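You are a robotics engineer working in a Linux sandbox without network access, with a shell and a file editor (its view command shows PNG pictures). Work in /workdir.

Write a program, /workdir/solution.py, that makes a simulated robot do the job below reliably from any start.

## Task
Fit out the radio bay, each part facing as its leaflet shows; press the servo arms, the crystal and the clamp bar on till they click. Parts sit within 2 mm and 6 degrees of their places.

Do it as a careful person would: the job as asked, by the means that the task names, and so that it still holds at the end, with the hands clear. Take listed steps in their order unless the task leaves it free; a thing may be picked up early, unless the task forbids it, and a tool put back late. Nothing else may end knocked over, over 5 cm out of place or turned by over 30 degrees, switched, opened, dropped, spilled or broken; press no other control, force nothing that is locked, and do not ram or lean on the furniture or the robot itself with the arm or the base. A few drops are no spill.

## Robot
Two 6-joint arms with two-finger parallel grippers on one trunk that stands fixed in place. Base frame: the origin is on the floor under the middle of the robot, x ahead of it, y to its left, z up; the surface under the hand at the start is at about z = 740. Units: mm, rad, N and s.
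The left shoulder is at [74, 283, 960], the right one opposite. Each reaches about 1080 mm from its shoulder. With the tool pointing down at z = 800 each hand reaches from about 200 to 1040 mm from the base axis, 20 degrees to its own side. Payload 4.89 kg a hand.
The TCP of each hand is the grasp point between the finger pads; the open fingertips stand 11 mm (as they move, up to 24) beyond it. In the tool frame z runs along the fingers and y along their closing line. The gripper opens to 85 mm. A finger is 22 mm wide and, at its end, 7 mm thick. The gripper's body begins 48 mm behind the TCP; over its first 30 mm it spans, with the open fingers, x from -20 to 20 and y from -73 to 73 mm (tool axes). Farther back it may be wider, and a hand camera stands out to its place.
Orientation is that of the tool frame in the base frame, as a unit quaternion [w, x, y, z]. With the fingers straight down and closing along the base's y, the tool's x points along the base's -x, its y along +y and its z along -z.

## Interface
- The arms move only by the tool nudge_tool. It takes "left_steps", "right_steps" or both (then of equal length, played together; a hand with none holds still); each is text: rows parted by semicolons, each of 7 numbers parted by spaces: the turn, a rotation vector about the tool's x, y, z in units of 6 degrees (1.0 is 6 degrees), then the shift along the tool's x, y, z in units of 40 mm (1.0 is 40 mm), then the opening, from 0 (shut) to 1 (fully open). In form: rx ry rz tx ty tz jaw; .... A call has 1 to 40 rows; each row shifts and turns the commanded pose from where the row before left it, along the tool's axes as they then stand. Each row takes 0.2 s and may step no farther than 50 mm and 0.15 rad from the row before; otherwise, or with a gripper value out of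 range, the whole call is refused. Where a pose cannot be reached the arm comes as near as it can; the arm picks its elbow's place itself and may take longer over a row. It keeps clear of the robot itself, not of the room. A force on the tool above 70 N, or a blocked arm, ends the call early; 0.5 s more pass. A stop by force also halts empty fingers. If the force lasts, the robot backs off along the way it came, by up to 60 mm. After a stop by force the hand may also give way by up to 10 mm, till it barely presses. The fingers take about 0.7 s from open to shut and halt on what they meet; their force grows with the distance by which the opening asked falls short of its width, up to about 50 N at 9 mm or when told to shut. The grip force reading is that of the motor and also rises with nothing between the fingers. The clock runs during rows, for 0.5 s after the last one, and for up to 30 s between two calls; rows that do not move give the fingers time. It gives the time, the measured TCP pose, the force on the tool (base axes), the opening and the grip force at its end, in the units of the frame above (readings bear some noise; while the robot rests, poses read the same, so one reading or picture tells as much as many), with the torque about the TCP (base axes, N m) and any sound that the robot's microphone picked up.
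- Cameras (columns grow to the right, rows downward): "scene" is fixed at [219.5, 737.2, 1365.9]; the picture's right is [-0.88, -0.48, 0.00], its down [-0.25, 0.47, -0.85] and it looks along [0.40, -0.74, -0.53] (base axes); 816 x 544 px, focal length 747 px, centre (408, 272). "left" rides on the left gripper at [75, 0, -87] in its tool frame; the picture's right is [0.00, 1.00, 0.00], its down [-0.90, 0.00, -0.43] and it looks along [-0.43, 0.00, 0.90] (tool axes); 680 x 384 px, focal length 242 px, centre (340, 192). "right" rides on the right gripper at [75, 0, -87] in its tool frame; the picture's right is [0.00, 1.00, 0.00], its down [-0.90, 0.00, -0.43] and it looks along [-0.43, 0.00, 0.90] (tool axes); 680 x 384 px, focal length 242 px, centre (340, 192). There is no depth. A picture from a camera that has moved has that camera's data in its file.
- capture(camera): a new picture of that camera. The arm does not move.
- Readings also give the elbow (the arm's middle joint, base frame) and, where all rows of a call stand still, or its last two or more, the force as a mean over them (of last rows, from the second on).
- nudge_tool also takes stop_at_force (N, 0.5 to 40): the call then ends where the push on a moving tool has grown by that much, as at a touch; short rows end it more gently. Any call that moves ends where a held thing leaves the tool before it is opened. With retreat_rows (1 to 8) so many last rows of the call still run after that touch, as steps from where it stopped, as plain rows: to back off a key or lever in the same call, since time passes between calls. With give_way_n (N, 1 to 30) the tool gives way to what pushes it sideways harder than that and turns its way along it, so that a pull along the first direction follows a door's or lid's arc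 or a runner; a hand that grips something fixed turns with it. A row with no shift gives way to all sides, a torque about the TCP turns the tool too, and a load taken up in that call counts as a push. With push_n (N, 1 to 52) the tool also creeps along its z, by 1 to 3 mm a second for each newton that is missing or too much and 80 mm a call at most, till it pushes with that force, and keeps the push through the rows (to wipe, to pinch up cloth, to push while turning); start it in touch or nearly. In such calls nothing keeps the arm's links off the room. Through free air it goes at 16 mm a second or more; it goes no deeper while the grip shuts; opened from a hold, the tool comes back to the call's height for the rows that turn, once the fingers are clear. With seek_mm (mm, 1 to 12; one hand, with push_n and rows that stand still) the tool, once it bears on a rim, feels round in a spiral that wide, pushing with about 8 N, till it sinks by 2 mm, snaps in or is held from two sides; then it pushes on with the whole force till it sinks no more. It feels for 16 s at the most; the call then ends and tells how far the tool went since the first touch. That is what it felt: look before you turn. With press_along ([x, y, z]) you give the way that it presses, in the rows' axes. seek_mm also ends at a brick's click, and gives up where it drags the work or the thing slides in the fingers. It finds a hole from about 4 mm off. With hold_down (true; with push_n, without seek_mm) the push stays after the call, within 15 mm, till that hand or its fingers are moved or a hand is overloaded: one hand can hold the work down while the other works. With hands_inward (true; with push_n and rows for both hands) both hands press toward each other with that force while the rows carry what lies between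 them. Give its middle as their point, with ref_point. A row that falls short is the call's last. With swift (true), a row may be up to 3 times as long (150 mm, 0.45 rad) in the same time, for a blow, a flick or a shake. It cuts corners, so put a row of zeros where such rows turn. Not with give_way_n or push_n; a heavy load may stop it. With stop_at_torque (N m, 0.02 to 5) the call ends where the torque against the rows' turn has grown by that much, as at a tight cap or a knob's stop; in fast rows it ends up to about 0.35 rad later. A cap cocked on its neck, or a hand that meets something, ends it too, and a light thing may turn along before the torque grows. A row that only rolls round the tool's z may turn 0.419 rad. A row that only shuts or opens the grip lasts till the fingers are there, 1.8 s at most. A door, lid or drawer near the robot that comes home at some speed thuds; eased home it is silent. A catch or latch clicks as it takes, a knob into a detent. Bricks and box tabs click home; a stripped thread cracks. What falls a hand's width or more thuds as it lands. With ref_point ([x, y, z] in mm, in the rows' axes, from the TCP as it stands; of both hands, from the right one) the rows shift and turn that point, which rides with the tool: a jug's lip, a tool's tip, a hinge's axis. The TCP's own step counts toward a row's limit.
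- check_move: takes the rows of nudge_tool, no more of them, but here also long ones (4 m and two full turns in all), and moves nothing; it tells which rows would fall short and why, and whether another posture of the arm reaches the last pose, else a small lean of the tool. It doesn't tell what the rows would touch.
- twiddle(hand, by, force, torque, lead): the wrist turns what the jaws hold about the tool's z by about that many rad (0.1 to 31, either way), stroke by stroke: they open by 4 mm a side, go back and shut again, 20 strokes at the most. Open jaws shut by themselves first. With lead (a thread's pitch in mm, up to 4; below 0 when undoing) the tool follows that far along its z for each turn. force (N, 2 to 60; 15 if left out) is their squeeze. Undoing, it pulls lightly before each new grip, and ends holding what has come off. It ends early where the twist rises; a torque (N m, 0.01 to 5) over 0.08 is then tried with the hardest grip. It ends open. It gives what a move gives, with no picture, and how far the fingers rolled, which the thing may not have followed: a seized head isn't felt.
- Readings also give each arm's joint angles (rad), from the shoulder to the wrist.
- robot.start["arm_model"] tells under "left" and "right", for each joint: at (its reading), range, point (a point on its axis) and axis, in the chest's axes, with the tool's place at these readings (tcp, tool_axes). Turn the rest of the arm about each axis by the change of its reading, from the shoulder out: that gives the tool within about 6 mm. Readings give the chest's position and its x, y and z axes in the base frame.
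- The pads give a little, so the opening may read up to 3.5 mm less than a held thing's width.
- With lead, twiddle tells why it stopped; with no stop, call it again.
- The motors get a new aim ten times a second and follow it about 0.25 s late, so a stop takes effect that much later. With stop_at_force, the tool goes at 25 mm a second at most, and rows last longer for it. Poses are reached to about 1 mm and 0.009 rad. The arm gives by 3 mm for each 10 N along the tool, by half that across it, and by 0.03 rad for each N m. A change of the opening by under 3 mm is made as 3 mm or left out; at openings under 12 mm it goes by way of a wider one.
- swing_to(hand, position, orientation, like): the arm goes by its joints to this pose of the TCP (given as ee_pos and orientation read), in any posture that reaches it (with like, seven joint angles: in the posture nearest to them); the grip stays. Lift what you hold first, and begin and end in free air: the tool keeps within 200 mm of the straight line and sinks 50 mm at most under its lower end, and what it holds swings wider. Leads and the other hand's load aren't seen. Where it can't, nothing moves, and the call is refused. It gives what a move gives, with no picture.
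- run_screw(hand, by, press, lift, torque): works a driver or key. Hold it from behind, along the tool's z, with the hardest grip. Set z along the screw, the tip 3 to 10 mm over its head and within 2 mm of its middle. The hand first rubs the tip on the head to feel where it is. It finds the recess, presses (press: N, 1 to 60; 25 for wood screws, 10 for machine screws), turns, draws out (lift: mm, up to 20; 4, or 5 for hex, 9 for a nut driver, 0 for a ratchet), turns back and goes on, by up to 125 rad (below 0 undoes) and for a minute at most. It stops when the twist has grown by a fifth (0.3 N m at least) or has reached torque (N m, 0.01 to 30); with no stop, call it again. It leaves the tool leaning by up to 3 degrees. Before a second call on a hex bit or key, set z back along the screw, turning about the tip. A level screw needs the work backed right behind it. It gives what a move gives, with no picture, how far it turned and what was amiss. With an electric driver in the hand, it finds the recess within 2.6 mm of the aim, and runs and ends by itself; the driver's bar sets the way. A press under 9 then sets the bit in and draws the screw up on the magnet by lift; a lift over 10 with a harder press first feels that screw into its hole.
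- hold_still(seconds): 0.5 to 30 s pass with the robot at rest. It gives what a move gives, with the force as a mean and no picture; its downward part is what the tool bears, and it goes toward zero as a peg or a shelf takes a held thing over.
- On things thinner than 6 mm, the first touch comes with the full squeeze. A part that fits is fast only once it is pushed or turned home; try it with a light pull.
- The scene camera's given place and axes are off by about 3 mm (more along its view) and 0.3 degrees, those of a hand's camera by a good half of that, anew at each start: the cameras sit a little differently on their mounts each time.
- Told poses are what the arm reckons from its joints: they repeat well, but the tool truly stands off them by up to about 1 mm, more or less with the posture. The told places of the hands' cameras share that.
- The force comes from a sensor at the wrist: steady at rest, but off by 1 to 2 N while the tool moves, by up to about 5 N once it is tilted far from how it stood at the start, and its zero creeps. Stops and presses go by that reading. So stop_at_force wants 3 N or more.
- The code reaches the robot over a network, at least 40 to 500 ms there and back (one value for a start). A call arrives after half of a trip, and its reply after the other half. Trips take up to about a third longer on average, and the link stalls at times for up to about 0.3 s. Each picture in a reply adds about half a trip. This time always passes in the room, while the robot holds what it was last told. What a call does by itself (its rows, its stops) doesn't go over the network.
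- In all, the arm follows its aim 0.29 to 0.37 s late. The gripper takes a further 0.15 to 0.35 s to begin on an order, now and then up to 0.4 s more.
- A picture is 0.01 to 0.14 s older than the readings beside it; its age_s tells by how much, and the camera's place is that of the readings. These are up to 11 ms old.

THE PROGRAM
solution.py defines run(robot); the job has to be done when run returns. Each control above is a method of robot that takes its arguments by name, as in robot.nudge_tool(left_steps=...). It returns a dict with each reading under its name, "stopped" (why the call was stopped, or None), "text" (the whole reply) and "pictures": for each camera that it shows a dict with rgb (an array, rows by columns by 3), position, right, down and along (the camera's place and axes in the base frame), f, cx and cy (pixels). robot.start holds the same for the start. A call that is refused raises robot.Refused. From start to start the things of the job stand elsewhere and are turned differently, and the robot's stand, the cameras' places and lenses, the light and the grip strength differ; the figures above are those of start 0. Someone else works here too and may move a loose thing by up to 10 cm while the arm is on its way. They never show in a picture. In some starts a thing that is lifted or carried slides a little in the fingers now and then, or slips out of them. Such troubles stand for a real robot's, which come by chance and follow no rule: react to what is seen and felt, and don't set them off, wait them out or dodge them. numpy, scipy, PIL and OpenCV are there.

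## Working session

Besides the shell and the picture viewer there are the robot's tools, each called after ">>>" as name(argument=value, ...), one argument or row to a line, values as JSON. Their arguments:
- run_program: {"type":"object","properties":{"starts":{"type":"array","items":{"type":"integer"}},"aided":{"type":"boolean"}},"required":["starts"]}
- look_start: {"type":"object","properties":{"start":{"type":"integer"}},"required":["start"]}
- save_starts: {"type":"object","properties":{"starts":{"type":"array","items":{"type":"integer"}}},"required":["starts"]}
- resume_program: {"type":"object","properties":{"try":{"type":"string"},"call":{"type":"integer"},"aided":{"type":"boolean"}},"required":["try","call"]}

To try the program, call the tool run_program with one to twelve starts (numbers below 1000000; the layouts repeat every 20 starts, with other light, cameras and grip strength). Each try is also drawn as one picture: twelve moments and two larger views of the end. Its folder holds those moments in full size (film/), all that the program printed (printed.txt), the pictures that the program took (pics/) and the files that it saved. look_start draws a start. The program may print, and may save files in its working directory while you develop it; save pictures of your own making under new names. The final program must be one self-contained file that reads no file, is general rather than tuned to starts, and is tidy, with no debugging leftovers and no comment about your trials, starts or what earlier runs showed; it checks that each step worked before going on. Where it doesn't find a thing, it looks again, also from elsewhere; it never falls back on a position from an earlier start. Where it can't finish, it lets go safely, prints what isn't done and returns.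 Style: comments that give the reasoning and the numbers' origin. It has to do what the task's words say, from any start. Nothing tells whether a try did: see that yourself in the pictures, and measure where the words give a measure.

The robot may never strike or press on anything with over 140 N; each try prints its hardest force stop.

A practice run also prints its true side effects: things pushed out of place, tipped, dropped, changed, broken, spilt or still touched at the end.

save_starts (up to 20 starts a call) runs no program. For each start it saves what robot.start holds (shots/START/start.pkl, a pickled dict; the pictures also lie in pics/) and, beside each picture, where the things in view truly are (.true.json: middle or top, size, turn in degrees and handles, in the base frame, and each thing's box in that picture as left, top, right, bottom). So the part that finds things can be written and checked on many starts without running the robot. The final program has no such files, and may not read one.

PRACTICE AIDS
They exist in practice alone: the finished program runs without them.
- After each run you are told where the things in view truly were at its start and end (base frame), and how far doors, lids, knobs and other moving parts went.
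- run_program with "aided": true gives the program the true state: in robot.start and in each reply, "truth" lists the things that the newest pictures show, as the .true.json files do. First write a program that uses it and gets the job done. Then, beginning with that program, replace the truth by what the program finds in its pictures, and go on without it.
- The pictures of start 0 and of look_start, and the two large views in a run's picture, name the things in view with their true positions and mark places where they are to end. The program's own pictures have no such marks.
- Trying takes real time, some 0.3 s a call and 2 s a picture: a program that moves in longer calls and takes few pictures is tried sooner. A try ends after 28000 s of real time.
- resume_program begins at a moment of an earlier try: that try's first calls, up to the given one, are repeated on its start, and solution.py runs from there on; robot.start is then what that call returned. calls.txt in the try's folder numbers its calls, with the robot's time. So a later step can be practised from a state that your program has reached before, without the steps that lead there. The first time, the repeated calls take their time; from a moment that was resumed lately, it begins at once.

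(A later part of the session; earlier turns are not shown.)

```bash
cd /workdir; cat src/40_hand.py src/50_planning.py
```

```text
# ------------------------------------------------------------------------------------------------
# One arm with its hand and camera
# ------------------------------------------------------------------------------------------------

OPEN = 85.0


class Mishap(Exception):
    """A step went otherwise than planned; the job goes on after a fresh look."""


def between(a, b, step=40.0, angle=8.0):
    """Poses on the straight way from a (left out) to b. The defaults are safely inside a row's
    limits of 50 mm and 0.15 rad."""
    six = twist(inv(a) @ b)
    count = int(max(np.linalg.norm(six[:3]) / step, np.linalg.norm(six[3:]) / angle)) + 1
    return [a @ from_twist(six * (k + 1) / count) for k in range(count)]


class Hand:
    def __init__(self, robot, side):
        self.robot, self.side = robot, side
        self.sign = 1 if side == "left" else -1
        self.park = shift(450, 450 * self.sign, 1050) @ DOWN  # high up at its own side
        self.twin = (PARKED, shift(450, -450 * self.sign, 1050))  # the other arm, when parked
        self.mount, self.white = MOUNT, None
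        self.clicked = False
        self.read(robot.start)
        self.aim, self.jaw = self.pose, OPEN  # what the hand was last told; rows count from there
        self.rests = 1  # how many readings the aim has been checked against
        model = robot.start["arm_model"][side]
        self.turning = [i for i, axis in enumerate(model["axis"]) if any(axis)]
        self.at, self.range, points, self.axes = (np.array(model[key])[self.turning]
                                                  for key in ("at", "range", "point", "axis"))
        self.points = points + robot.start["chest position"]  # the chest's axes are the base's
        self.home = self.pose

    def read(self, reply):
        self.reply = reply
        self.pose = shift(*reply[self.side + "_ee_pos"])
        self.pose[:3, :3] = Rotation.from_quat(np.roll(reply[self.side + "_orientation"], -1)).as_matrix()
        self.gap = reply[self.side + "_finger_gap"]
        self.force = np.array(reply[self.side + "_wrist_force"])
        self.clicked |= "snap" in str(reply.get("heard"))

    def chain(self, joints):
        """The tool's pose at these joint angles, and each joint's point and axis."""
        pose, points, axes = np.eye(4), [], []
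        turns = Rotation.from_rotvec(self.axes * (joints - self.at)[:, None]).as_matrix()
        for point, axis, rotation in zip(self.points, self.axes, turns):
            points.append(apply(pose, point))
            axes.append(pose[:3, :3] @ axis)
            link = shift(*(point - rotation @ point))
            link[:3, :3] = rotation
            pose = pose @ link
        return pose @ self.home, np.array(points), np.array(axes)

    def solve(self, goal, margin=0.02):
        """Joint angles for a pose in the posture of the start (elbow up, wrist down), or None.
        margin (rad) is kept from the joints' ends and from the stretched arm."""
        joints = self.at.copy()
        for _ in range(30):
            pose, points, axes = self.chain(joints)
            miss = np.r_[goal[:3, 3] - pose[:3, 3], np.radians(rotvec(goal @ inv(pose)))]
            if np.linalg.norm(miss * [1, 1, 1, 200, 200, 200]) < 0.5:
                joints[5] = np.radians(wrap(np.degrees(joints[5])))
                inside = (joints > self.range[:, 0] + margin) & (joints < self.range[:, 1] - margin)
                return joints if inside.all() and joints[2] > 0.1 + 2 * margin and np.sin(joints[4]) > 0.3 else None
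            jacobian = np.vstack([np.cross(axes, pose[:3, 3] - points).T, axes.T])
            step = np.linalg.lstsq(jacobian, miss, rcond=None)[0]
            joints += step / max(1.0, np.abs(step[:5]).max() / 0.4)
        return None

    def limb(self, tool, joints):
        """Balls (x, y, z, radius) that enclose forearm and wrist."""
        line = [*self.chain(joints)[1][2:5], apply(tool, [0, 0, -242])]
        return np.array([[*(a + k * (b - a)), 62] for a, b in zip(line, line[1:]) for k in (0.25, 0.5, 0.75, 1)])

    def follow(self, poses, settle=0, **options):
        """Plays poses as rows, then stands still for some rows. Tells whether all were played."""
        rows = []
        for pose in list(poses) + [None] * settle:
            six = np.zeros(6) if pose is None else twist(inv(self.aim) @ pose)
            rows.append(" ".join("%.5f" % v for v in (*six[3:] / 6, *six[:3] / 40, self.jaw / OPEN)))
            self.aim = self.aim @ from_twist(six)
        for k in range(0, len(rows), 40):
            self.read(self.robot.nudge_tool(**{self.side + "_steps": ";".join(rows[k:k + 40])}, **options))
            if self.reply["stopped"] or "push_n" in options or "give_way_n" in options:
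                self.aim, self.rests = self.pose, 0
            if self.reply["stopped"]:
                return False
        return True

    def go(self, poses, **options):
        """A move through free air. Each reading at rest strays by about 0.3 mm from the aim, so
        after a touch has left the aim in doubt, it is drawn to the running mean of the readings."""
        if not self.follow(poses, 2, **options):
            raise Mishap("the %s hand was stopped: %s" % (self.side, self.reply["stopped"]))
        off = twist(inv(self.aim) @ self.pose)
        self.rests = 1 if np.linalg.norm(off[:3]) > 2 else min(self.rests + 1, 4)
        self.aim = self.aim @ from_twist(off / self.rests)

    def move(self, goal, step=40.0, **options):
        self.go(between(self.aim, goal, step), **options)

    def lower(self, goal, force, **options):
        """Goes toward a pose till it meets that force. Tells whether it did."""
        return not self.follow(between(self.aim, goal, 3.0), stop_at_force=force, **options)

    def push(self, force, poses=(), **options):
        """Presses straight down, standing still or along some poses."""
        self.follow(poses, 0 if poses else 4, push_n=force, press_along=[float(-v) for v in self.aim[2, :3]], **options)
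        if not self.reply["stopped"]:  # the aim stays sunk by what arm and pads give: 0.47 mm a newton
            self.aim = shift(z=-0.47 * max(self.force[2], 0)) @ self.pose

    def grip(self, gap):
        """Sets the opening; a row that does nothing else lasts till the fingers are there."""
        self.jaw = min(gap, OPEN)
        self.follow([], 1)

    def look(self):
        reply = self.robot.capture(camera=self.side)
        self.clicked |= "snap" in str(reply.get("heard"))
        picture = reply["pictures"][self.side]
        if self.white is None:  # the exposure stays the same, and the first view is mostly table
            self.white = table_colour(picture["rgb"])
        # The camera's axes are told more finely than the tool's, its place less well than the TCP.
        tool = camera_pose(picture) @ inv(MOUNT)
        tool[:3, 3] = self.pose[:3, 3]
        return View(picture, tool @ self.mount, self.white, tool, self.gap)

    def calibrate(self, views):
        """The camera sits a millimetre or two off its told place; the pads in its views show how."""
        fixed = [copy(view) for view in views]
        for view in fixed:
            view.pose, view.fingers = MOUNT, (view.fingers[0], np.eye(4))
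        pads, _ = fit(fixed, fixed[0].fingers[0], np.eye(4), [1.5, 1.5, 1.5, 0, 0, 0])
        self.mount = inv(pads) @ MOUNT
        for view in views:
            view.pose = view.tool @ self.mount


# ------------------------------------------------------------------------------------------------
# Planning: which hand takes a part how, and where it goes
# ------------------------------------------------------------------------------------------------

CRUISE = TABLE + 95  # all that stands within the work is lower: the posts are 83 mm high
UP = np.array([0.0, 0.0, 1.0])

# Balls (x, y, z, radius; tool frame) round the gripper's body, its camera and the box at its back.
BODY = np.array([(0, 0, z, 46) for z in range(-100, -240, -30)]
                + [(80, 0, -98, 26), (55, 0, -105, 24), (-40, 0, -92, 22), (-40, 0, -120, 22)], float)


@lru_cache(None)
def finger_balls(gap):
    """Points along the edges of the fingers, as balls whose radius is the room to leave."""
    solids = gripper(gap).solids[:-1]
    return np.vstack([np.insert(s.edges[::2 if s.paint == BLACK else 5, :3], 3, 0.9 if s.paint == BLACK else 2, axis=1)
                      for s in solids])


def moved(pose, balls):
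    return np.column_stack([apply(pose, balls[:, :3]), balls[:, 3]])


def is_clear(balls, things):
    """Whether balls keep off the table and the things."""
    if (balls[:, 2] - balls[:, 3]).min() < TABLE:
        return False
    for shape, pose in things:
        points, radii = apply(inv(pose), balls[:, :3]), balls[:, 3]
        near = ((points > shape.low - radii[:, None]) & (points < shape.high + radii[:, None])).all(1)
        if near.any() and (shape.distance(points[near]) < radii[near]).any():
            return False
    return True


def lowest(tool, gap, load=None):
    """The height of the hand's lowest point; load is the held shape and its pose in the tool."""
    balls = moved(tool, np.vstack([finger_balls(round(gap)), BODY]))
    heights = balls[:, 2] - balls[:, 3]
    return min(heights.min(), apply(tool @ load[1], load[0].corners)[:, 2].min()) if load else heights.min()


def raised(tool, gap, load=None):
    return shift(z=max(0.0, CRUISE - lowest(tool, gap, load))) @ tool


def backed(tool, gap):
    """The tool drawn back along its axis till it is above everything."""
    return tool @ shift(z=max(0.0, CRUISE - lowest(tool, gap)) / tool[2, 2])


def can_stand(hand, tool, gap, things, margin=0.15):
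    """Whether an arm reaches this pose and the way to it with its body clear of the things."""
    things, back = things + [hand.twin], backed(tool, gap)
    if not is_clear(np.vstack([moved(pose, BODY) for pose in [tool, *between(tool, back, 15)]]), things):
        return False
    for pose in (tool, raised(tool, gap), back):
        joints = hand.solve(pose, margin)
        if joints is None or not is_clear(hand.limb(pose, joints), things):
            return False
    return True


def upward(pose):
    """The part's own axis, with its sign, that points most nearly up."""
    axis = np.abs(pose[2, :3]).argmax()
    return np.eye(3)[axis] * np.sign(pose[2, axis])


def righting(direction):
    """The least turn that points a direction up."""
    return turn(*Rotation.align_vectors([UP], [direction])[0].as_rotvec(degrees=True))


def levelled(pose):
    """The pose turned so as to lie flat."""
    return righting(pose[:3, :3] @ upward(pose)) @ pose


def settled(shape, pose):
    """Where a part ends that is let go on the table: if it leans, it falls onto its underside
    and skids on by about two thirds of the way."""
    if np.abs(pose[2, :3]).max() > 0.99:
        return pose
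    foot = min(apply(pose, shape.corners), key=lambda corner: corner[2])
    pose = shift(*foot) @ righting(pose[:3, 2]) @ shift(*-foot) @ pose
    return laid(shape, pose, np.r_[(foot + 1.67 * (middle(shape, pose) - foot))[:2], TABLE], 0)


def has_room(tool, gap, things):
    """Whether the fingers are clear at a pose and on the way to it along their axis."""
    return all(is_clear(moved(tool @ shift(z=-back), finger_balls(round(gap))), things) for back in (0, 8, 16, 26, 38, 52))


def best_grasp(shape, hold, top, tilt, settings):
    """The tool's pose on a part, coming from its side top, tilted about the pinch, and the opening
    to come with. The fingers must be clear in all settings (pose of the part, things round it).
    Of the shifts that allow this, the one that puts most of the pads on the part is taken."""
    pinch = np.eye(3)[hold.axis]
    base = np.eye(4)
    base[:3, :3] = np.column_stack([np.cross(top, pinch), pinch, -top])
    base = shift(*hold.centre) @ base @ turn(y=tilt)
    tips = fingertip(hold.width)
    base = base @ shift(z=min(10, np.abs(base[:3, 2]) @ hold.half) - tips)
    face = apply(inv(base), hold.face)
    shifts = [(np.mean((np.abs(face[:, 0] - x) < PAD_WIDTH / 2 + 0.2) & (face[:, 2] < tips + z + 0.01))
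               - 0.004 * np.hypot(x, z), x, z) for x in range(-12, 13, 2) for z in np.arange(0, -18, -1.0)]
    settings = [(pose, nearby(things, shape, pose, 120) + [(shape, pose)]) for pose, things in settings]
    nearly_shut = finger_balls(int(hold.width + 3.2))
    for cover, x, z in sorted(shifts, reverse=True):
        grasp = base @ shift(x, 0, z)
        if cover < 0.2:
            break
        bite = tips + z - face[:, 2].min()  # has to outlast the errors of camera and arm, 1 mm each
        if bite > 2.4 and all(is_clear(moved(pose @ grasp, nearly_shut), things) for pose, things in settings):
            for gap in (hold.width + 12, hold.width + 7):
                if all(has_room(pose @ grasp, gap, things) for pose, things in settings):
                    return grasp, gap
    return None


@dataclass
class Move:
    hand: Hand
    hold: Hold  # none for a drag
    grasp: np.ndarray  # the tool in the part's frame
    gap: float  # the opening on the way in and out
    goal: np.ndarray  # where the part goes: on the table; for a final move, from its seat; for a drag, the way
    final: bool = False


class Planner:
    """Plans the next move of one part, given all other things and the tool poses that have failed."""

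    def __init__(self, hands, kind, seat, things, failed):
        self.hands, self.kind, self.seat, self.things, self.failed = hands, kind, seat, things, failed

    def plan(self, pose):
        if not best_grasp(self.kind.shape, self.kind.holds[0], UP, 0, [(self.seat, self.things)]):
            return None  # something lies in the way at its place
        return self.fitting(pose) or self.turning(pose) or self.shifting(pose) or self.dragging(pose)

    def takers(self, pose, grasp, gap, toward):
        """The hands and rolls that can take this grasp, the hand on that side first."""
        rolls = (grasp, grasp @ turn(z=180))
        if not any(max(apart(pose @ roll, tool)) < 10 for roll in rolls for tool in self.failed):
            for hand, roll in product(sorted(self.hands, key=lambda hand: -hand.sign * toward), rolls):
                if can_stand(hand, pose @ roll, gap, self.things):
                    yield hand, roll

    def pinches(self, pose, tilts):
        """Ways to take the part as it lies and to set it down likewise: hand, hold, grasp and gap."""
        shape, top = self.kind.shape, upward(pose)
        settings = [(pose, self.things), (laid(shape, levelled(pose), TABLE * UP, 0), [])]
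        for tilt, hold in product(tilts, self.kind.holds):
            found = None if top[hold.axis] or hold.flush else best_grasp(shape, hold, top, tilt, settings)
            for hand, grasp in self.takers(pose, *found, pose[1, 3]) if found else ():
                yield hand, hold, grasp, found[1]

    def fitting(self, pose):
        """Straight into its place, with the hand as upright as can be."""
        hold = self.kind.holds[0]
        for tilt in (0, -12, 12, -24, 24) if upward(pose)[2] > 0 else ():
            moves = []
            for yaw in self.kind.yaws:
                seat = self.seat @ turn(z=yaw)
                found = best_grasp(self.kind.shape, hold, UP, tilt, [(pose, self.things), (seat, self.things)])
                for hand, grasp in self.takers(pose, *found, pose[1, 3] + 2 * seat[1, 3]) if found else ():
                    if can_stand(hand, seat @ grasp, found[1], self.things):
                        moves.append(Move(hand, hold, grasp, found[1], turn(z=yaw), True))
            if moves:  # with the camera on the robot's side, it sees more of the bay; then the least turn
                return min(moves, key=lambda m: (m.hand is not moves[0].hand, (self.seat @ m.goal @ m.grasp)[0, 0] > 0,
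                                                 apart(pose, self.seat @ m.goal)[1]))
        return None

    def turning(self, pose):
        """A quarter turn toward upright: the hand leans one way to take the part and the other way
        to set it down. It can lean by 62 degrees, so from a flush hold the part falls the last 28 by
        itself. What can't stand on its end is set down 14 degrees past it, to topple onto its
        underside; the bar, too long to be pinched at its ends, also goes from its side that way."""
        shape, top = self.kind.shape, upward(pose)
        for hold, sense in product(self.kind.holds[::-1], SIGNS):
            new_top = sense * np.cross(top, np.eye(3)[hold.axis])
            helps = new_top[2] > 0 or new_top.any() and top[2] < 0 and not hold.flush or self.kind is bar and new_top[1]
            if helps and top[2] <= 0:
                stands = any(abs(rest[2, :3] @ new_top) > 0.9 for rest in self.kind.rests)
                rest = righting(new_top + (0.53 * top if hold.flush else 0 if stands else 0.25 * UP))
                settings = [(pose, self.things), (laid(shape, rest, TABLE * UP, 0), [])]
                for tilt in (0,) if hold.flush else (45, 52, 38):
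                    found = best_grasp(shape, hold, top, -sense * tilt, settings)
                    for hand, grasp in self.takers(pose, *found, pose[1, 3]) if found else ():
                        for goal in self.landings(hand, pose, rest, grasp, found[1]):
                            return Move(hand, hold, grasp, found[1], goal)
        return None

    def shifting(self, pose):
        """As it lies, to a free spot from where it can go on. If a few tries don't find one, none will."""
        for hand, hold, grasp, gap in islice(self.pinches(pose, (0, -20, 20, -40, 40)), 3):
            for goal in islice(self.landings(hand, pose, levelled(pose), grasp, gap), 12):
                if self.fitting(goal) or self.turning(goal):
                    return Move(hand, hold, grasp, gap, goal)
        return None

    def dragging(self, pose):
        """Where the fingers have no room, their shut tips draw the part along by its top: to where
        it can be pinched, or else as far toward free table as it goes."""
        points = apply(pose, self.kind.shape.surface[0])
        top = points[points[:, 2] > points[:, 2].max() - 1].mean(0)
        things = nearby(self.things, self.kind.shape, pose)

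        def room(way):  # the part counts as lifted a little off what it lies on
            return min([0.0] + [shape.distance(apply(inv(at), points + way + 0.7 * UP), but=SHADE).min() for shape, at in things])

        spot, least = next(self.spots(pose), top), room(0) - 0.4
        ways = [apply(turn(z=yaw), [length, 0, 0]) for length in (12, 25, 45, 70) for yaw in range(0, 360, 20)]
        ways = [way for way in ways if all(room(share * way) > least for share in np.linspace(0.1, 1, 10))]
        moves = []
        for way in sorted(ways, key=lambda way: np.linalg.norm(top + way - spot))[:15]:
            for hand, tool in islice(self.touches(top, way), 1):
                moves.append(Move(hand, None, inv(pose) @ tool, 0.0, shift(*way)))
                if any(self.pinches(shift(*way) @ pose, (0,))):
                    return moves[-1]
        return moves[0] if moves else None

    def touches(self, top, way):
        """Hands and tool poses that can set the shut fingertips on a point and keep them there
        along a way, the most upright first."""
        tips = gripper(0).corners
        for lean, roll in product((0, 20, 40), (0, 45, 90, 135)):
            for toward in range(0, 360, 45) if lean else (0,):
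                tool = turn(*apply(turn(z=toward), [0, lean, 0])) @ turn(z=roll) @ DOWN
                corners = apply(tool, tips)
                tool = shift(*top - corners[corners[:, 2] < corners[:, 2].min() + 0.5].mean(0)) @ tool
                if all(has_room(shift(*share * way) @ tool, 0, self.things) for share in (0, 1, 0.3, 0.6)):
                    for hand, start in self.takers(np.eye(4), tool, 0, top[1]):
                        if can_stand(hand, shift(*way) @ start, 0, self.things):
                            yield hand, start

    def landings(self, hand, pose, rest, grasp, gap):
        """Poses on free table where this hand can set the part down, the easiest first."""
        was = heading((pose @ grasp)[:3, 1])
        for spot in self.spots(pose):
            goals = [laid(self.kind.shape, rest, spot, yaw) for yaw in range(0, 360, 45)]
            for goal in sorted(goals, key=lambda goal: abs(wrap(heading((goal @ grasp)[:3, 1]) - was))):
                if has_room(goal @ grasp, gap, self.things) and can_stand(hand, goal @ grasp, gap, self.things):
                    yield goal

    def spots(self, pose):
        """Roomy spots in the middle of the table, which both arms reach."""
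        grid = np.array([(x, y, TABLE) for x in range(380, 701, 20) for y in range(-240, 281, 20)], float)
        room = np.min([shape.distance(apply(inv(at), grid + 3 * UP)) for shape, at in self.things], axis=0)
        merit = np.minimum(room, 110) - 0.08 * np.linalg.norm(grid - pose[:3, 3], axis=1) - 0.08 * np.abs(grid[:, 1])
        merit[room < self.kind.shape.radius + 20] = -np.inf
        for _ in range(6):
            if merit.max() > -np.inf:
                spot = grid[merit.argmax()]
                merit[np.linalg.norm(grid - spot, axis=1) < 90] = -np.inf
                yield spot
```

```bash
cd /workdir; sed -n 1,260p src/60_job.py
```

```text
# ------------------------------------------------------------------------------------------------
# The job
# ------------------------------------------------------------------------------------------------

# Where each hand looks from: x, y to its own side, z, lean toward the leaflet, yaw. The first
# three see the whole table and stay high enough over a leaflet that isn't found yet; the others
# look from elsewhere, and closer, for what is still missing.
STATIONS = [(470, 205, 985, 0, 0), (730, 205, 985, 0, 0), (560, 150, 1000, 35, 0)]
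MORE_STATIONS = [(340, 300, 930, 0, 0), (560, 330, 930, 0, -40), (800, 300, 930, 0, -70), (780, 40, 960, 0, 0),
                 (600, 0, 930, 0, 40), (400, 40, 930, 0, 0)]
ATTEMPTS = 8  # for each place


@dataclass(eq=False)
class Part:
    kind: Kind
    pose: np.ndarray
    rolls: int = 0  # how many of its faces have been tried for the top


class Job:
    def __init__(self, robot):
        self.hands = [Hand(robot, "left"), Hand(robot, "right")]
        self.places = leaflet_steps()
        self.bay = None
        self.fixtures, self.fences, self.loose = [], [(TRUNK, np.eye(4))], []
        self.hand = None  # the one at work; the other is parked
        self.part = self.move = None  # what it carries, and by which plan
        self.gripped = self.held = None  # that part's pose in the tool: as it was taken, and now
        self.target, self.failed = None, []  # the part in work; tool poses that brought no luck with it

    # ---- What is known

    def things(self, but=None):
        things = self.fixtures + [(p.kind.shape, p.pose) for p in self.loose if p is not but]
        if self.bay is not None:
            things += [(p.kind.shape, self.bay @ p.found) for p in self.places if p.found is not None and p is not but]
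            things += [(BAY, self.bay)] if but is not BAY else []
        return things

    def scene(self, view, but):
        """The things that a view may show besides one, with the carried part where it now is."""
        if self.part:
            self.part.pose = view.tool @ self.held
        return self.things(but)

    def seat(self, place):
        return self.bay @ (place.host.found @ place.seat if place.host else place.seat)

    def offset(self, place, pose):
        """Shift and turn of a part from its seat."""
        return min((twist(inv(self.seat(place) @ turn(z=yaw)) @ pose) for yaw in place.kind.yaws), key=lambda six: abs(six[5]))

    def clicked(self):
        """Whether a click was heard since the work on this place began."""
        return any(hand.clicked for hand in self.hands)

    def load(self):
        return (self.part.kind.shape, self.held) if self.part else None

    def planner(self, part, place):
        return Planner(self.hands, part.kind, self.seat(place), self.things(part) + self.fences, self.failed)

    # ---- Getting about

    def use(self, hand):
        """Parks the other arm."""
        for other in self.hands:
            if other is not hand and apart(other.aim, other.park)[0] > 20:
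                self.travel(other, other.park)
        self.hand = hand

    def route(self, hand, poses):
        """Straight legs through these poses, above everything. The hand turns as its joints would,
        so that the wrist never runs into the end of its range."""
        path, gap, things = [], max(hand.jaw, hand.gap), self.things(self.part) + self.fences + [hand.twin]
        for a, b in zip(poses, poses[1:]):
            first, last = hand.solve(a, -0.02), hand.solve(b)
            if first is None or last is None:
                return None
            count = int(max(apart(a, b)[0] / 40, np.degrees(np.abs(last - first).max()) / 7)) + 1
            for share in np.arange(1, count) / count:
                pose = hand.chain(first + share * (last - first))[0]
                pose[:3, 3] = a[:3, 3] + share * (b[:3, 3] - a[:3, 3])
                path.append(raised(pose, gap, self.load()))
            path.append(b)
        balls = np.vstack([finger_balls(round(gap)), BODY])
        for pose in path:
            joints = hand.solve(pose, -0.02)
            if joints is None or not is_clear(np.vstack([moved(pose, balls), hand.limb(pose, joints)]), things):
                return None
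        return path

    def travel(self, hand, goal):
        """Up, and over to a pose that is above everything. If the straight way isn't clear, wider
        and wider detours are tried."""
        start, dice = raised(hand.aim, max(hand.jaw, hand.gap), self.load()), np.random.default_rng(0)
        for spread in np.linspace(0, 1, 100) ** 0.5:
            corners = [shift(*spread * dice.uniform([-250, -100, 0], [200, 100, 150])) @ pose for pose in (start, goal)]
            path = self.route(hand, [start, *corners, goal])
            if path:
                note("detour", spread) if spread else None
                path = [hand.aim, start, *path]
                return hand.go([pose for a, b in zip(path, path[1:]) if max(apart(a, b)) > 0.01 for pose in between(a, b, 48)])
        raise Mishap("there is no clear way for the %s hand" % hand.side)

    # ---- Looking

    def survey(self, stations):
        """Looks over the table with both hands and finds everything anew."""
        known, views = self.things(), []
        self.bay, self.loose = None, []
        del self.fixtures[1:]  # only the leaflet stands high enough to be in the way
        for hand in sorted(self.hands, key=lambda hand: hand is not self.hand):
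            self.use(hand)
            hand.jaw, own = OPEN, []
            for x, y, z, lean, yaw in stations:
                station = shift(x, 35 + y * hand.sign, z) @ turn(z=yaw * hand.sign) @ turn(y=-lean) @ DOWN
                if can_stand(hand, station, OPEN, self.things() + self.fences):
                    self.travel(hand, station)
                    own.append(hand.look())
            if hand.mount is MOUNT:
                hand.calibrate(own)
            views += own
        self.find_all(views, known)

    def find_all(self, views, known):
        """known: where things were last seen, which is where they are looked for first."""
        def look_for(kind, count, things):
            return find(views, kind, count, things, [pose for shape, pose in known if shape is kind.shape])

        self.fixtures = self.fixtures[:1] or [(LEAFLET, find_leaflet([view for view in views if view.pose[0, 3] > 430]))]
        self.bay = next(iter(look_for(bay_kind, 1, self.things())), None)
        if self.bay is None:
            raise Mishap("the bay isn't found")
        for pose in look_for(tray_kind, 1, self.things()):
            self.fixtures.append((TRAY, pose))
            self.fences[1:] = [(BEYOND_TRAY, shift(*pose[:3, 3]))]
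        for pose in look_for(board_kind, 1, self.things()):
            self.read_board(views, pose)
        place = next(place for place in self.places if place.found is None)
        pose, mark = track(views, place.kind.shape, self.seat(place), self.things(), 1, 10)
        if mark > SURE or self.clicked():  # a mishap has left the part in its place
            self.loose.append(Part(place.kind, pose))
        for kind in (bar, pack, receiver, servo, crystal, arm):
            count = sum(p.kind is kind and p.found is None for p in self.places) - sum(p.kind is kind for p in self.loose)
            self.loose += [Part(kind, pose) for pose in look_for(kind, count, self.things() + self.fences)]

    def read_board(self, views, pose):
        """The board looks the same end for end; the arms on its pegs and the bar tell how it lies."""
        homes = [(arm, shift(x, 0, 19.9)) for x in PEG_XS] + [(bar, shift(BLOCK_X, 0, 18.1))]
        trials = []
        for board in (pose, pose @ turn(z=180)):
            things = self.things() + [(BOARD, board)]
            found = [(kind, *track(views, kind.shape, board @ home, things, 4, 4)) for kind, home in homes]
            trials.append(((board, found), sum(mark for _, _, mark in found)))
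        board, found = best(trials)[0]
        self.fixtures.append((BOARD, board))
        self.loose += [Part(kind, at) for kind, at, mark in found if mark > 0.2]

    def sight_part(self, part, views):
        """Corrects a loose part's pose by close views. Tells whether it is about where it was."""
        kind, shape, things, was = part.kind, part.kind.shape, self.things(part), part.pose
        pose, mark = weighed(kind, track(views, shape, was, things), things)
        trials = [(pose, mark + 0.06), weighed(kind, track(views, shape, spun(shape, pose, 180), things), things)]
        if mark < CLEAN:  # another reading has to be clearly better, hence the 0.06
            trials += [locate(views, kind, middle(shape, was)[:2], things), propped(views, kind, pose, things)]
        part.pose = best(trials)[0]
        note("sight", part.kind.name, [t[1] for t in trials], twist(inv(was) @ part.pose))
        if quality(views[-1:], shape, part.pose, things) < LIKELY:
            raise Mishap("the %s isn't where it was" % kind.name)
        distance, angle = apart(was, part.pose)
        return distance < 8 and angle < 12 and np.linalg.norm(was[2, :3] - part.pose[2, :3]) < np.radians(4)

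    def has_rolled(self, part, view):
        """A pack with no print on top is taken to lie on its side, always the same one, so that it
        is turned on and on till the print is up."""
        if part.kind is not pack or upward(part.pose)[2] <= 0 or part.rolls == 4 or shows_print(view, part.pose):
            return False
        part.pose, part.rolls = rolled(PACK, part.pose, 90), part.rolls + 1
        return True

    def sight_bay(self, view, place):
        """Corrects the bay's pose by a view, most exactly at one place. Tells how far it was off."""
        was, trials = self.bay, []
        for guess in (was, search([view], BAY, [was], [110, 110, 0, 0, 0, 25], rounds=6)[0]):
            if not trials or max(apart(guess, was)) > 4:
                self.bay = guess
                trials.append(track([view], BAY, guess, self.scene(view, BAY), 4, 2))
        self.bay, mark = best(trials)
        if mark < LIKELY:
            self.bay = was
            raise Mishap("the bay isn't where it was")
        # With height and tilt free, the outline fits best, but the camera judges distance to 2 mm
        # only. So the bay is then slid along the line of sight to the place till it stands on the table.
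        free, _ = fit([view], BAY, self.bay, [2, 2, 2, 0.3, 0.3, 1], self.scene(view, BAY), (4, 2.5, 2, 2))
        rim = apply(inv(self.bay) @ self.seat(place), [0, 0, place.kind.entry])
        self.bay = shift(*view.on_level(view.project(apply(free, rim)), TABLE + rim[2])) @ turn(z=heading(free[:3, 0])) @ shift(*-rim)
        note("bay", [t[1] for t in trials], twist(inv(was) @ self.bay))
        return np.linalg.norm(apply(self.bay, BAY.corners) - apply(was, BAY.corners), axis=1).max()

    def sight_held(self, view, lifted=True):
        """Corrects the pose of the part in the fingers. One view can't tell a shift along the pads
        from one in height. But while the part still stands, its height is known, and once it is
        lifted, it slides downward only. An arm can also roll on its round hub, by up to 13 degrees,
        where a blade meets the pad."""
        self.check_grip()
        kind, view = self.part.kind, view.shaded()
        pose, things = view.tool @ self.gripped, self.things(self.part)
        slack = [0.3, 0.4, 2.5, 0.3, 0.6] if lifted else [1.0, 0.4, 0.2, 0.3, 0.7]
        guesses = [pose] + [shift(z=-z) @ pose for z in (3, 6, 9) if lifted and z < kind.shape.high[2] / 2]
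        guesses += [spun(kind.shape, pose, roll) for roll in (-9, 9) if kind is arm]
        trials = []
        for guess in guesses:
            found, _ = fit([view], kind.shape, guess, slack + [4 if kind is arm else 0.4], things, (4, 2.5, 2, 2), levelled(view.tool))
            trials.append((found, quality([view], kind.shape, found, things) - 0.03 * bool(trials)))
        self.held = inv(view.tool) @ best(trials)[0]
        note("held", [t[1] for t in trials], middle(kind.shape, self.held) - middle(kind.shape, self.gripped), rotvec(self.held @ inv(self.gripped)))

    def sight_work(self, place):
        """Measures the carried part, the bay and the part's host in one picture, so that the errors
        of camera and arm cancel. Tells how far the bay was off."""
        view = self.hand.look()
        self.sight_held(view)
        off, host = self.sight_bay(view, place), place.host
        if host:  # it has nearly a millimetre of play in its own place
            pose, _ = fit([view], host.kind.shape, self.bay @ host.found, [0.7, 0.7, 0, 0, 0, 0.7], self.scene(view, host), (4, 2.5, 2, 2))
            host.found = inv(self.bay) @ pose
        return off

    def inspect(self, part, place):
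        """Measures a part that was left in a place. Tells whether it sits and faces as it should,
        by the task's limits less what the measuring can be off."""
        self.hand.grip(60)
        view, shape = self.hand.look(), part.kind.shape
        home = inv(self.bay) @ part.pose
        self.sight_bay(view, place)
        view, things = view.shaded(), self.things(part)
        guesses = [spun(shape, self.bay @ home, yaw) for yaw in ((0, -10, 10) if part.kind is arm else (0,))]
        fits = [fit([view], shape, guess, [1, 1, 0.3, 1, 1, 4], things, (5, 3, 2, 2))[0] for guess in guesses]
        part.pose, mark = best([(pose, quality([view], shape, pose, things)) for pose in fits])
        facing = len(part.kind.yaws) > 1 or mark > quality([view], shape, spun(shape, part.pose, 180), things)
        off = self.offset(place, part.pose)
        note("place", part.kind.name, mark, facing, off)
        return mark > LIKELY and facing and np.linalg.norm(off[:3]) < 1.8 and np.linalg.norm(off[3:5]) < 4, off[5]

    # ---- Handling

    def holds(self, width):
        """The pads give by up to 3.5 mm."""
        return -3.5 < self.hand.gap - width < 1.5

    def check_grip(self):
        if not self.holds(self.move.hold.width):
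            raise Mishap("the %s has slipped" % self.part.kind.name)

    def approach(self, part, place):
        """Plans a part's next move and brings the hand above it."""
```

```bash
cd /workdir; sed -n 261,510p src/60_job.py
```

```text
        self.move = move = self.planner(part, place).plan(part.pose)
        if move is None:
            raise Mishap("there is no way to take the %s" % part.kind.name)
        note("plan", part.kind.name, move.hand.side, move.final, move.gap, part.pose[:3, 3], (part.pose @ move.grasp)[:3, 2], move.goal[:3, 3])
        self.use(move.hand)
        self.hand.jaw = move.gap
        self.travel(self.hand, backed(part.pose @ move.grasp, move.gap))

    def reach(self, part, place):
        """Looks at a part from above everything and again from close by, since it may have been
        moved meanwhile. Earlier views go on counting as long as it stays at the same spot."""
        views, spot = [], middle(part.kind.shape, part.pose)
        for _ in range(5):
            if np.linalg.norm(middle(part.kind.shape, part.pose) - spot) > 12:
                views, spot = views[-1:], middle(part.kind.shape, part.pose)
            self.approach(part, place)
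            views = views[-2:] + [self.hand.look()]
            if self.sight_part(part, views):
                self.hand.move(part.pose @ self.move.grasp @ shift(z=-35), stop_at_force=8)
                views.append(self.hand.look())
                if self.sight_part(part, views) and not self.has_rolled(part, views[-1]):
                    return
        raise Mishap("the %s doesn't stay put" % part.kind.name)

    def drag(self, part):
        """The rubber of the fingertips grips a part better than the table does."""
        hand, tool = self.hand, part.pose @ self.move.grasp
        self.failed.append(tool)  # should the part not follow, the next try is another
        hand.move(shift(z=8) @ tool, stop_at_force=6)
        if hand.lower(shift(z=-4) @ tool, 4):
            hand.push(7, 3 * [hand.aim] + between(hand.aim, self.move.goal @ hand.aim, 5))
            part.pose = shift(*(hand.pose - tool)[:2, 3]) @ part.pose
        hand.move(shift(z=8) @ hand.pose)
        self.back_off()

    def take(self, part):
        hand, move = self.hand, self.move
        tool = part.pose @ move.grasp @ shift(z=1.0 if move.hold.flush else 0.0)
        try:
            hand.go(between(hand.aim, tool @ shift(z=-28)) + [tool], stop_at_force=6)
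        except Mishap:
            if apart(hand.pose, tool)[0] > 3:  # nearer than that, a pad's corner has only met the support
                raise
        hand.grip(0)
        if not self.holds(move.hold.width):
            hand.grip(max(move.gap, hand.gap + 6))
            raise Mishap("the fingers have missed the %s" % part.kind.name)
        self.part, self.held = part, inv(hand.pose) @ part.pose
        self.held[1, 3] = inv(move.grasp)[1, 3]  # the fingers have centred it
        if move.final:
            self.gripped = self.held
            self.sight_held(hand.look(), lifted=False)
            self.gripped = self.held
        hand.move(shift(z=15) @ hand.aim, step=8)
        self.check_grip()

    def back_off(self):
        self.hand.move(backed(self.hand.pose @ shift(z=-30), self.hand.jaw))

    def let_go(self, pose):
        self.hand.grip(max(self.move.gap - 2, self.hand.gap + 4))
        self.part.pose, self.part = pose, None
        self.back_off()

    def set_down(self, goal):
        """The last stretch goes by feel, as the part may have slid."""
        hand, tool = self.hand, goal @ inv(self.held)
        self.travel(hand, raised(tool, hand.gap, self.load()))
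        hand.move(shift(z=15) @ tool, stop_at_force=8)
        hand.lower(shift(z=-5) @ tool, 4)
        hand.grip(hand.gap + 3.5)  # barely open, the pads keep a part from rolling over as it settles
        self.let_go(settled(self.part.kind.shape, goal))

    def tool_over(self, place, height):
        return shift(z=height) @ self.seat(place) @ self.move.goal @ inv(self.held)

    def hover(self, place):
        """Brings the part just over the rim of its place, by a look from above everything and one
        from close by."""
        hand, entry = self.hand, place.kind.entry
        for _ in range(4):
            self.travel(hand, raised(self.tool_over(place, entry + 6), hand.gap, self.load()))
            if self.sight_work(place) < 12:
                hand.move(self.tool_over(place, entry + 6), stop_at_force=6)
                if self.sight_work(place) < 5:
                    return hand.move(self.tool_over(place, entry + 3), stop_at_force=6)
        raise Mishap("the bay doesn't stay put")

    def is_in(self, place):
        """Whether the carried part is past the rim, which holds it up by 3.5 mm at the least."""
        self.sight_work(place)
        off = self.offset(place, self.hand.pose @ self.held)
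        note("in?", off, self.hand.force)
        return off[2] < max(2.3, place.kind.entry / 2) and np.linalg.norm(off[:2]) < 3

    def insert(self, place):
        """Lowers the part into its place, giving way to the chamfers; on the rim it feels round."""
        hand = self.hand
        for _ in range(3):
            self.hover(place)
            touched = hand.lower(self.tool_over(place, -2), 10, give_way_n=2)
            if self.clicked() or self.is_in(place):
                return
            if touched:
                hand.push(10, seek_mm=4)
                if self.clicked() or self.is_in(place):
                    return
            hand.move(shift(z=place.kind.entry + 3) @ hand.pose)
        raise Mishap("the %s doesn't go in" % place.kind.name)

    def straighten(self, part, place):
        """Turns an arm on its shaft, which is possible only before the click."""
        hand, grasp = self.hand, self.move.grasp
        pose = flattened(part.pose, self.seat(place))
        hand.jaw = self.move.gap
        hand.move(pose @ grasp @ shift(z=-15), stop_at_force=6)
        hand.move(pose @ grasp, stop_at_force=6)
        hand.grip(0)
        part.pose = spun(ARM, pose, -self.offset(place, pose)[5])
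        hand.follow(between(hand.aim, part.pose @ grasp), 2)
        hand.grip(self.move.gap)
        self.back_off()

    def press(self, part):
        """Presses on a part's top, harder and harder till a click is heard. Between the pads it
        would slide from some 25 N on, so the shut fingertips do it."""
        hand = self.hand
        hand.grip(0)
        top = apply(part.pose, [0, 0, part.kind.shape.high[2]])
        tips = shift(*top - hand.aim[:3, 3]) @ hand.aim @ shift(z=-fingertip(0))
        hand.move(shift(z=6) @ tips, stop_at_force=6)
        hand.lower(shift(z=-3) @ tips, 5)
        for force in (20, 30, 40, 52):
            if not self.clicked():
                hand.push(force)
                note("pushed", force, hand.force, hand.pose[2, 3], self.clicked())
        self.back_off()

    def secure(self, part, place):
        """Checks a part that lies in its place, sets it straight and presses it home if it has to
        click. Tells whether the place is now filled; if not, the part has to come out again."""
        kind = place.kind
        sits, yaw = self.inspect(part, place)
        for _ in range(3):
            if kind is arm and sits and abs(yaw) > 2.5 and self.move.final and not self.clicked():
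                self.straighten(part, place)
                sits, yaw = self.inspect(part, place)
        for _ in range(2):
            if kind.clicks and sits and abs(yaw) < 4 and not self.clicked():
                self.press(part)
                sits, yaw = self.inspect(part, place)
        place.checked = (self.clicked() if kind.clicks else sits) and abs(yaw) < 5
        if place.checked or kind.clicks and self.clicked():  # what has clicked stays: a pull would lift its host
            place.found = inv(self.bay) @ (flattened(part.pose, self.seat(place)) if sits else self.seat(place))
            self.loose.remove(part)
        elif kind is bar and sits:  # it looks the same on both faces, but clicks only the right way up
            part.pose = rolled(BAR, part.pose, 180)
        return place.found is not None

    def choose(self, place):
        """The part to use next: one that is in the way on the bay, else one that needs no turning."""
        def merit(part):
            on_bay = (np.abs(apply(inv(self.bay), middle(part.kind.shape, part.pose))[:2]) < BAY.high[:2]).all()
            return on_bay, part.pose[2, 2] > 0.99

        parts = sorted((part for part in self.loose if part.kind is place.kind), key=merit, reverse=True)
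        if not parts:
            raise Mishap("no %s is found" % place.kind.name)
        return next((part for part in parts[:-1] if self.planner(part, place).plan(part.pose)), parts[-1])

    def fill(self, place):
        """Moves a part, by way of the table if it has to be turned or handed over, into a place."""
        self.target = part = self.choose(place)
        if np.linalg.norm(self.offset(place, part.pose)[:3]) < 3 or self.clicked():
            self.approach(part, place)
            if self.secure(part, place):
                return
        for _ in range(10):
            self.reach(part, place)
            if self.move.hold is None:
                self.drag(part)
                continue
            self.take(part)
            if not self.move.final:
                self.set_down(self.move.goal)
                continue
            self.insert(place)
            self.let_go(self.seat(place) @ self.move.goal)
            if self.secure(part, place):
                return
            if part.pose[2, 2] > 0:
                raise Mishap("the %s isn't home" % place.kind.name)
        raise Mishap("the %s can't be brought upright" % place.kind.name)

    def recover(self, place):
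        """Frees the hand after a mishap: what it still holds goes down on free table, or failing
        that, on what is under it."""
        hand = self.hand
        if self.target and self.move and not self.part:
            self.failed.append(self.target.pose @ self.move.grasp)
        if self.part and hand.gap > 3 and not self.clicked():
            with suppress(Mishap):
                pose = hand.pose @ self.held
                for goal in self.planner(self.part, place).landings(hand, pose, levelled(pose), inv(self.held), self.move.gap):
                    return self.set_down(goal)
            if self.part and hand.gap > 3:
                hand.lower(shift(z=TABLE - lowest(hand.pose, hand.gap, self.load())) @ hand.pose, 4)
        with suppress(Mishap):
            if self.part:
                self.let_go(self.part.pose)
            elif lowest(hand.pose, hand.gap) < CRUISE - 5:
                self.back_off()
        self.loose = [part for part in self.loose if part is not self.target]  # it has to be found anew
        self.target = self.move = None

    def work(self):
        fresh = False
        for place in self.places:
            self.target, self.failed = None, []
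            for hand in self.hands:
                hand.clicked = False
            for attempt in range(ATTEMPTS):
                try:
                    if not fresh:
                        self.survey(STATIONS + (MORE_STATIONS if attempt > 1 else []))
                        note("survey", [(p.kind.name, p.pose[:3, 3].round().tolist(), upward(p.pose).tolist()) for p in self.loose])
                    fresh = True
                    self.fill(place)
                except Mishap as mishap:
                    print("Trouble with a %s: %s." % (place.kind.name, mishap))
                    self.recover(place)
                    fresh = False
                if place.found is not None:
                    break
            else:
                return


def run(robot):
    job = Job(robot)
    job.work()
    with suppress(Mishap):
        job.use(None)
    missing = [place.kind.name for place in job.places if not place.checked]
    print("Not done: " + ", ".join(missing) if missing else "The radio bay is fitted out.")
```

```bash
cd /workdir; cp -r src dev/src_025; cat dev/sub.py; awk 'length > 120 {print FILENAME": "FNR": "length}' src/* | wc -l; awk 'length > 120 {print FILENAME": "FNR": "$0}' src/* | grep -v "note("
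```

```text
def sub(f,a,b):
    f='/workdir/src/'+[x for x in __import__('os').listdir('/workdir/src') if x.startswith(str(f))][0]
    s=open(f).read(); assert s.count(a)==1,(f,s.count(a),a); open(f,'w').write(s.replace(a,b))
def swap(f,a,b,new):
    f='/workdir/src/'+[x for x in __import__('os').listdir('/workdir/src') if x.startswith(str(f))][0]
    s=open(f).read(); i=s.index(a); j=s.index(b,i+1) if b else len(s); open(f,'w').write(s[:i]+new+s[j:])
19
src/10_geometry.py: 193:         return np.min([(points @ s.planes[:, :3].T + s.planes[:, 3]).max(1) for s in self.solids if s.paint != but], axis=0)
src/30_views.py: 138:     votes = (2 * view.odds[row, column, lit(paints, poses[:, 2, :3] @ normals.T)] - 1) * (inside & view.clear[row, column])
src/30_views.py: 152:         poses[:, :3, :3] = Rotation.from_rotvec(six[:, 3:] @ axes[:3, :3].T, degrees=True).as_matrix() @ poses[:, :3, :3]
src/35_finding.py: 61:         levels = np.maximum(view.pose[2, 3] + np.minimum(view.rays(centres)[:, 2], -1e-3) * view.cast(centres, things)[0], TABLE)
src/35_finding.py: 163:     spots = np.array([spot for view in views if len(found) < count for spot in patches(view, kind, things)]).reshape(-1, 3)
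src/50_planning.py: 95:     return all(is_clear(moved(tool @ shift(z=-back), finger_balls(round(gap))), things) for back in (0, 8, 16, 26, 38, 52))
src/50_planning.py: 215:             return min([0.0] + [shape.distance(apply(inv(at), points + way + 0.7 * UP), but=SHADE).min() for shape, at in things])
src/60_job.py: 54:         return min((twist(inv(self.seat(place) @ turn(z=yaw)) @ pose) for yaw in place.kind.yaws), key=lambda six: abs(six[5]))
src/60_job.py: 106:                 return hand.go([pose for a, b in zip(path, path[1:]) if max(apart(a, b)) > 0.01 for pose in between(a, b, 48)])
src/60_job.py: 134:         self.fixtures = self.fixtures[:1] or [(LEAFLET, find_leaflet([view for view in views if view.pose[0, 3] > 430]))]
src/60_job.py: 148:             count = sum(p.kind is kind and p.found is None for p in self.places) - sum(p.kind is kind for p in self.loose)
src/60_job.py: 200:         self.bay = shift(*view.on_level(view.project(apply(free, rim)), TABLE + rim[2])) @ turn(z=heading(free[:3, 0])) @ shift(*-rim)
src/60_job.py: 217:             found, _ = fit([view], kind.shape, guess, slack + [4 if kind is arm else 0.4], things, (4, 2.5, 2, 2), levelled(view.tool))
src/60_job.py: 229:             pose, _ = fit([view], host.kind.shape, self.bay @ host.found, [0.7, 0.7, 0, 0, 0, 0.7], self.scene(view, host), (4, 2.5, 2, 2))
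src/60_job.py: 464:                 for goal in self.planner(self.part, place).landings(hand, pose, levelled(pose), inv(self.held), self.move.gap):
```

```bash
cd /workdir; ls runs | tail -5; ls runs/025* | head -20; cat dev/show.py | head -40; python -m pyflakes --version; python -m flake8 --version; python --version
```

```text
025_start260
025_start263
025_start264
025_start272
025_start289
runs/025_start257:
calls.txt
film
film.png
log.pkl
notes.txt
pics
printed.txt
snap.pkl
solution.py

runs/025_start258:
calls.txt
film
film.png
log.pkl
notes.txt
pics
printed.txt
snap.pkl
exec(open('/workdir/dev/lib.py').read())
r=Run(sys.argv[1]); r.show(int(sys.argv[2]),int(sys.argv[3]),sys.argv[4] if len(sys.argv)>4 else None)
Python 3.13.15
python3.13: No module named pyflakes
python3.13: No module named flake8
```

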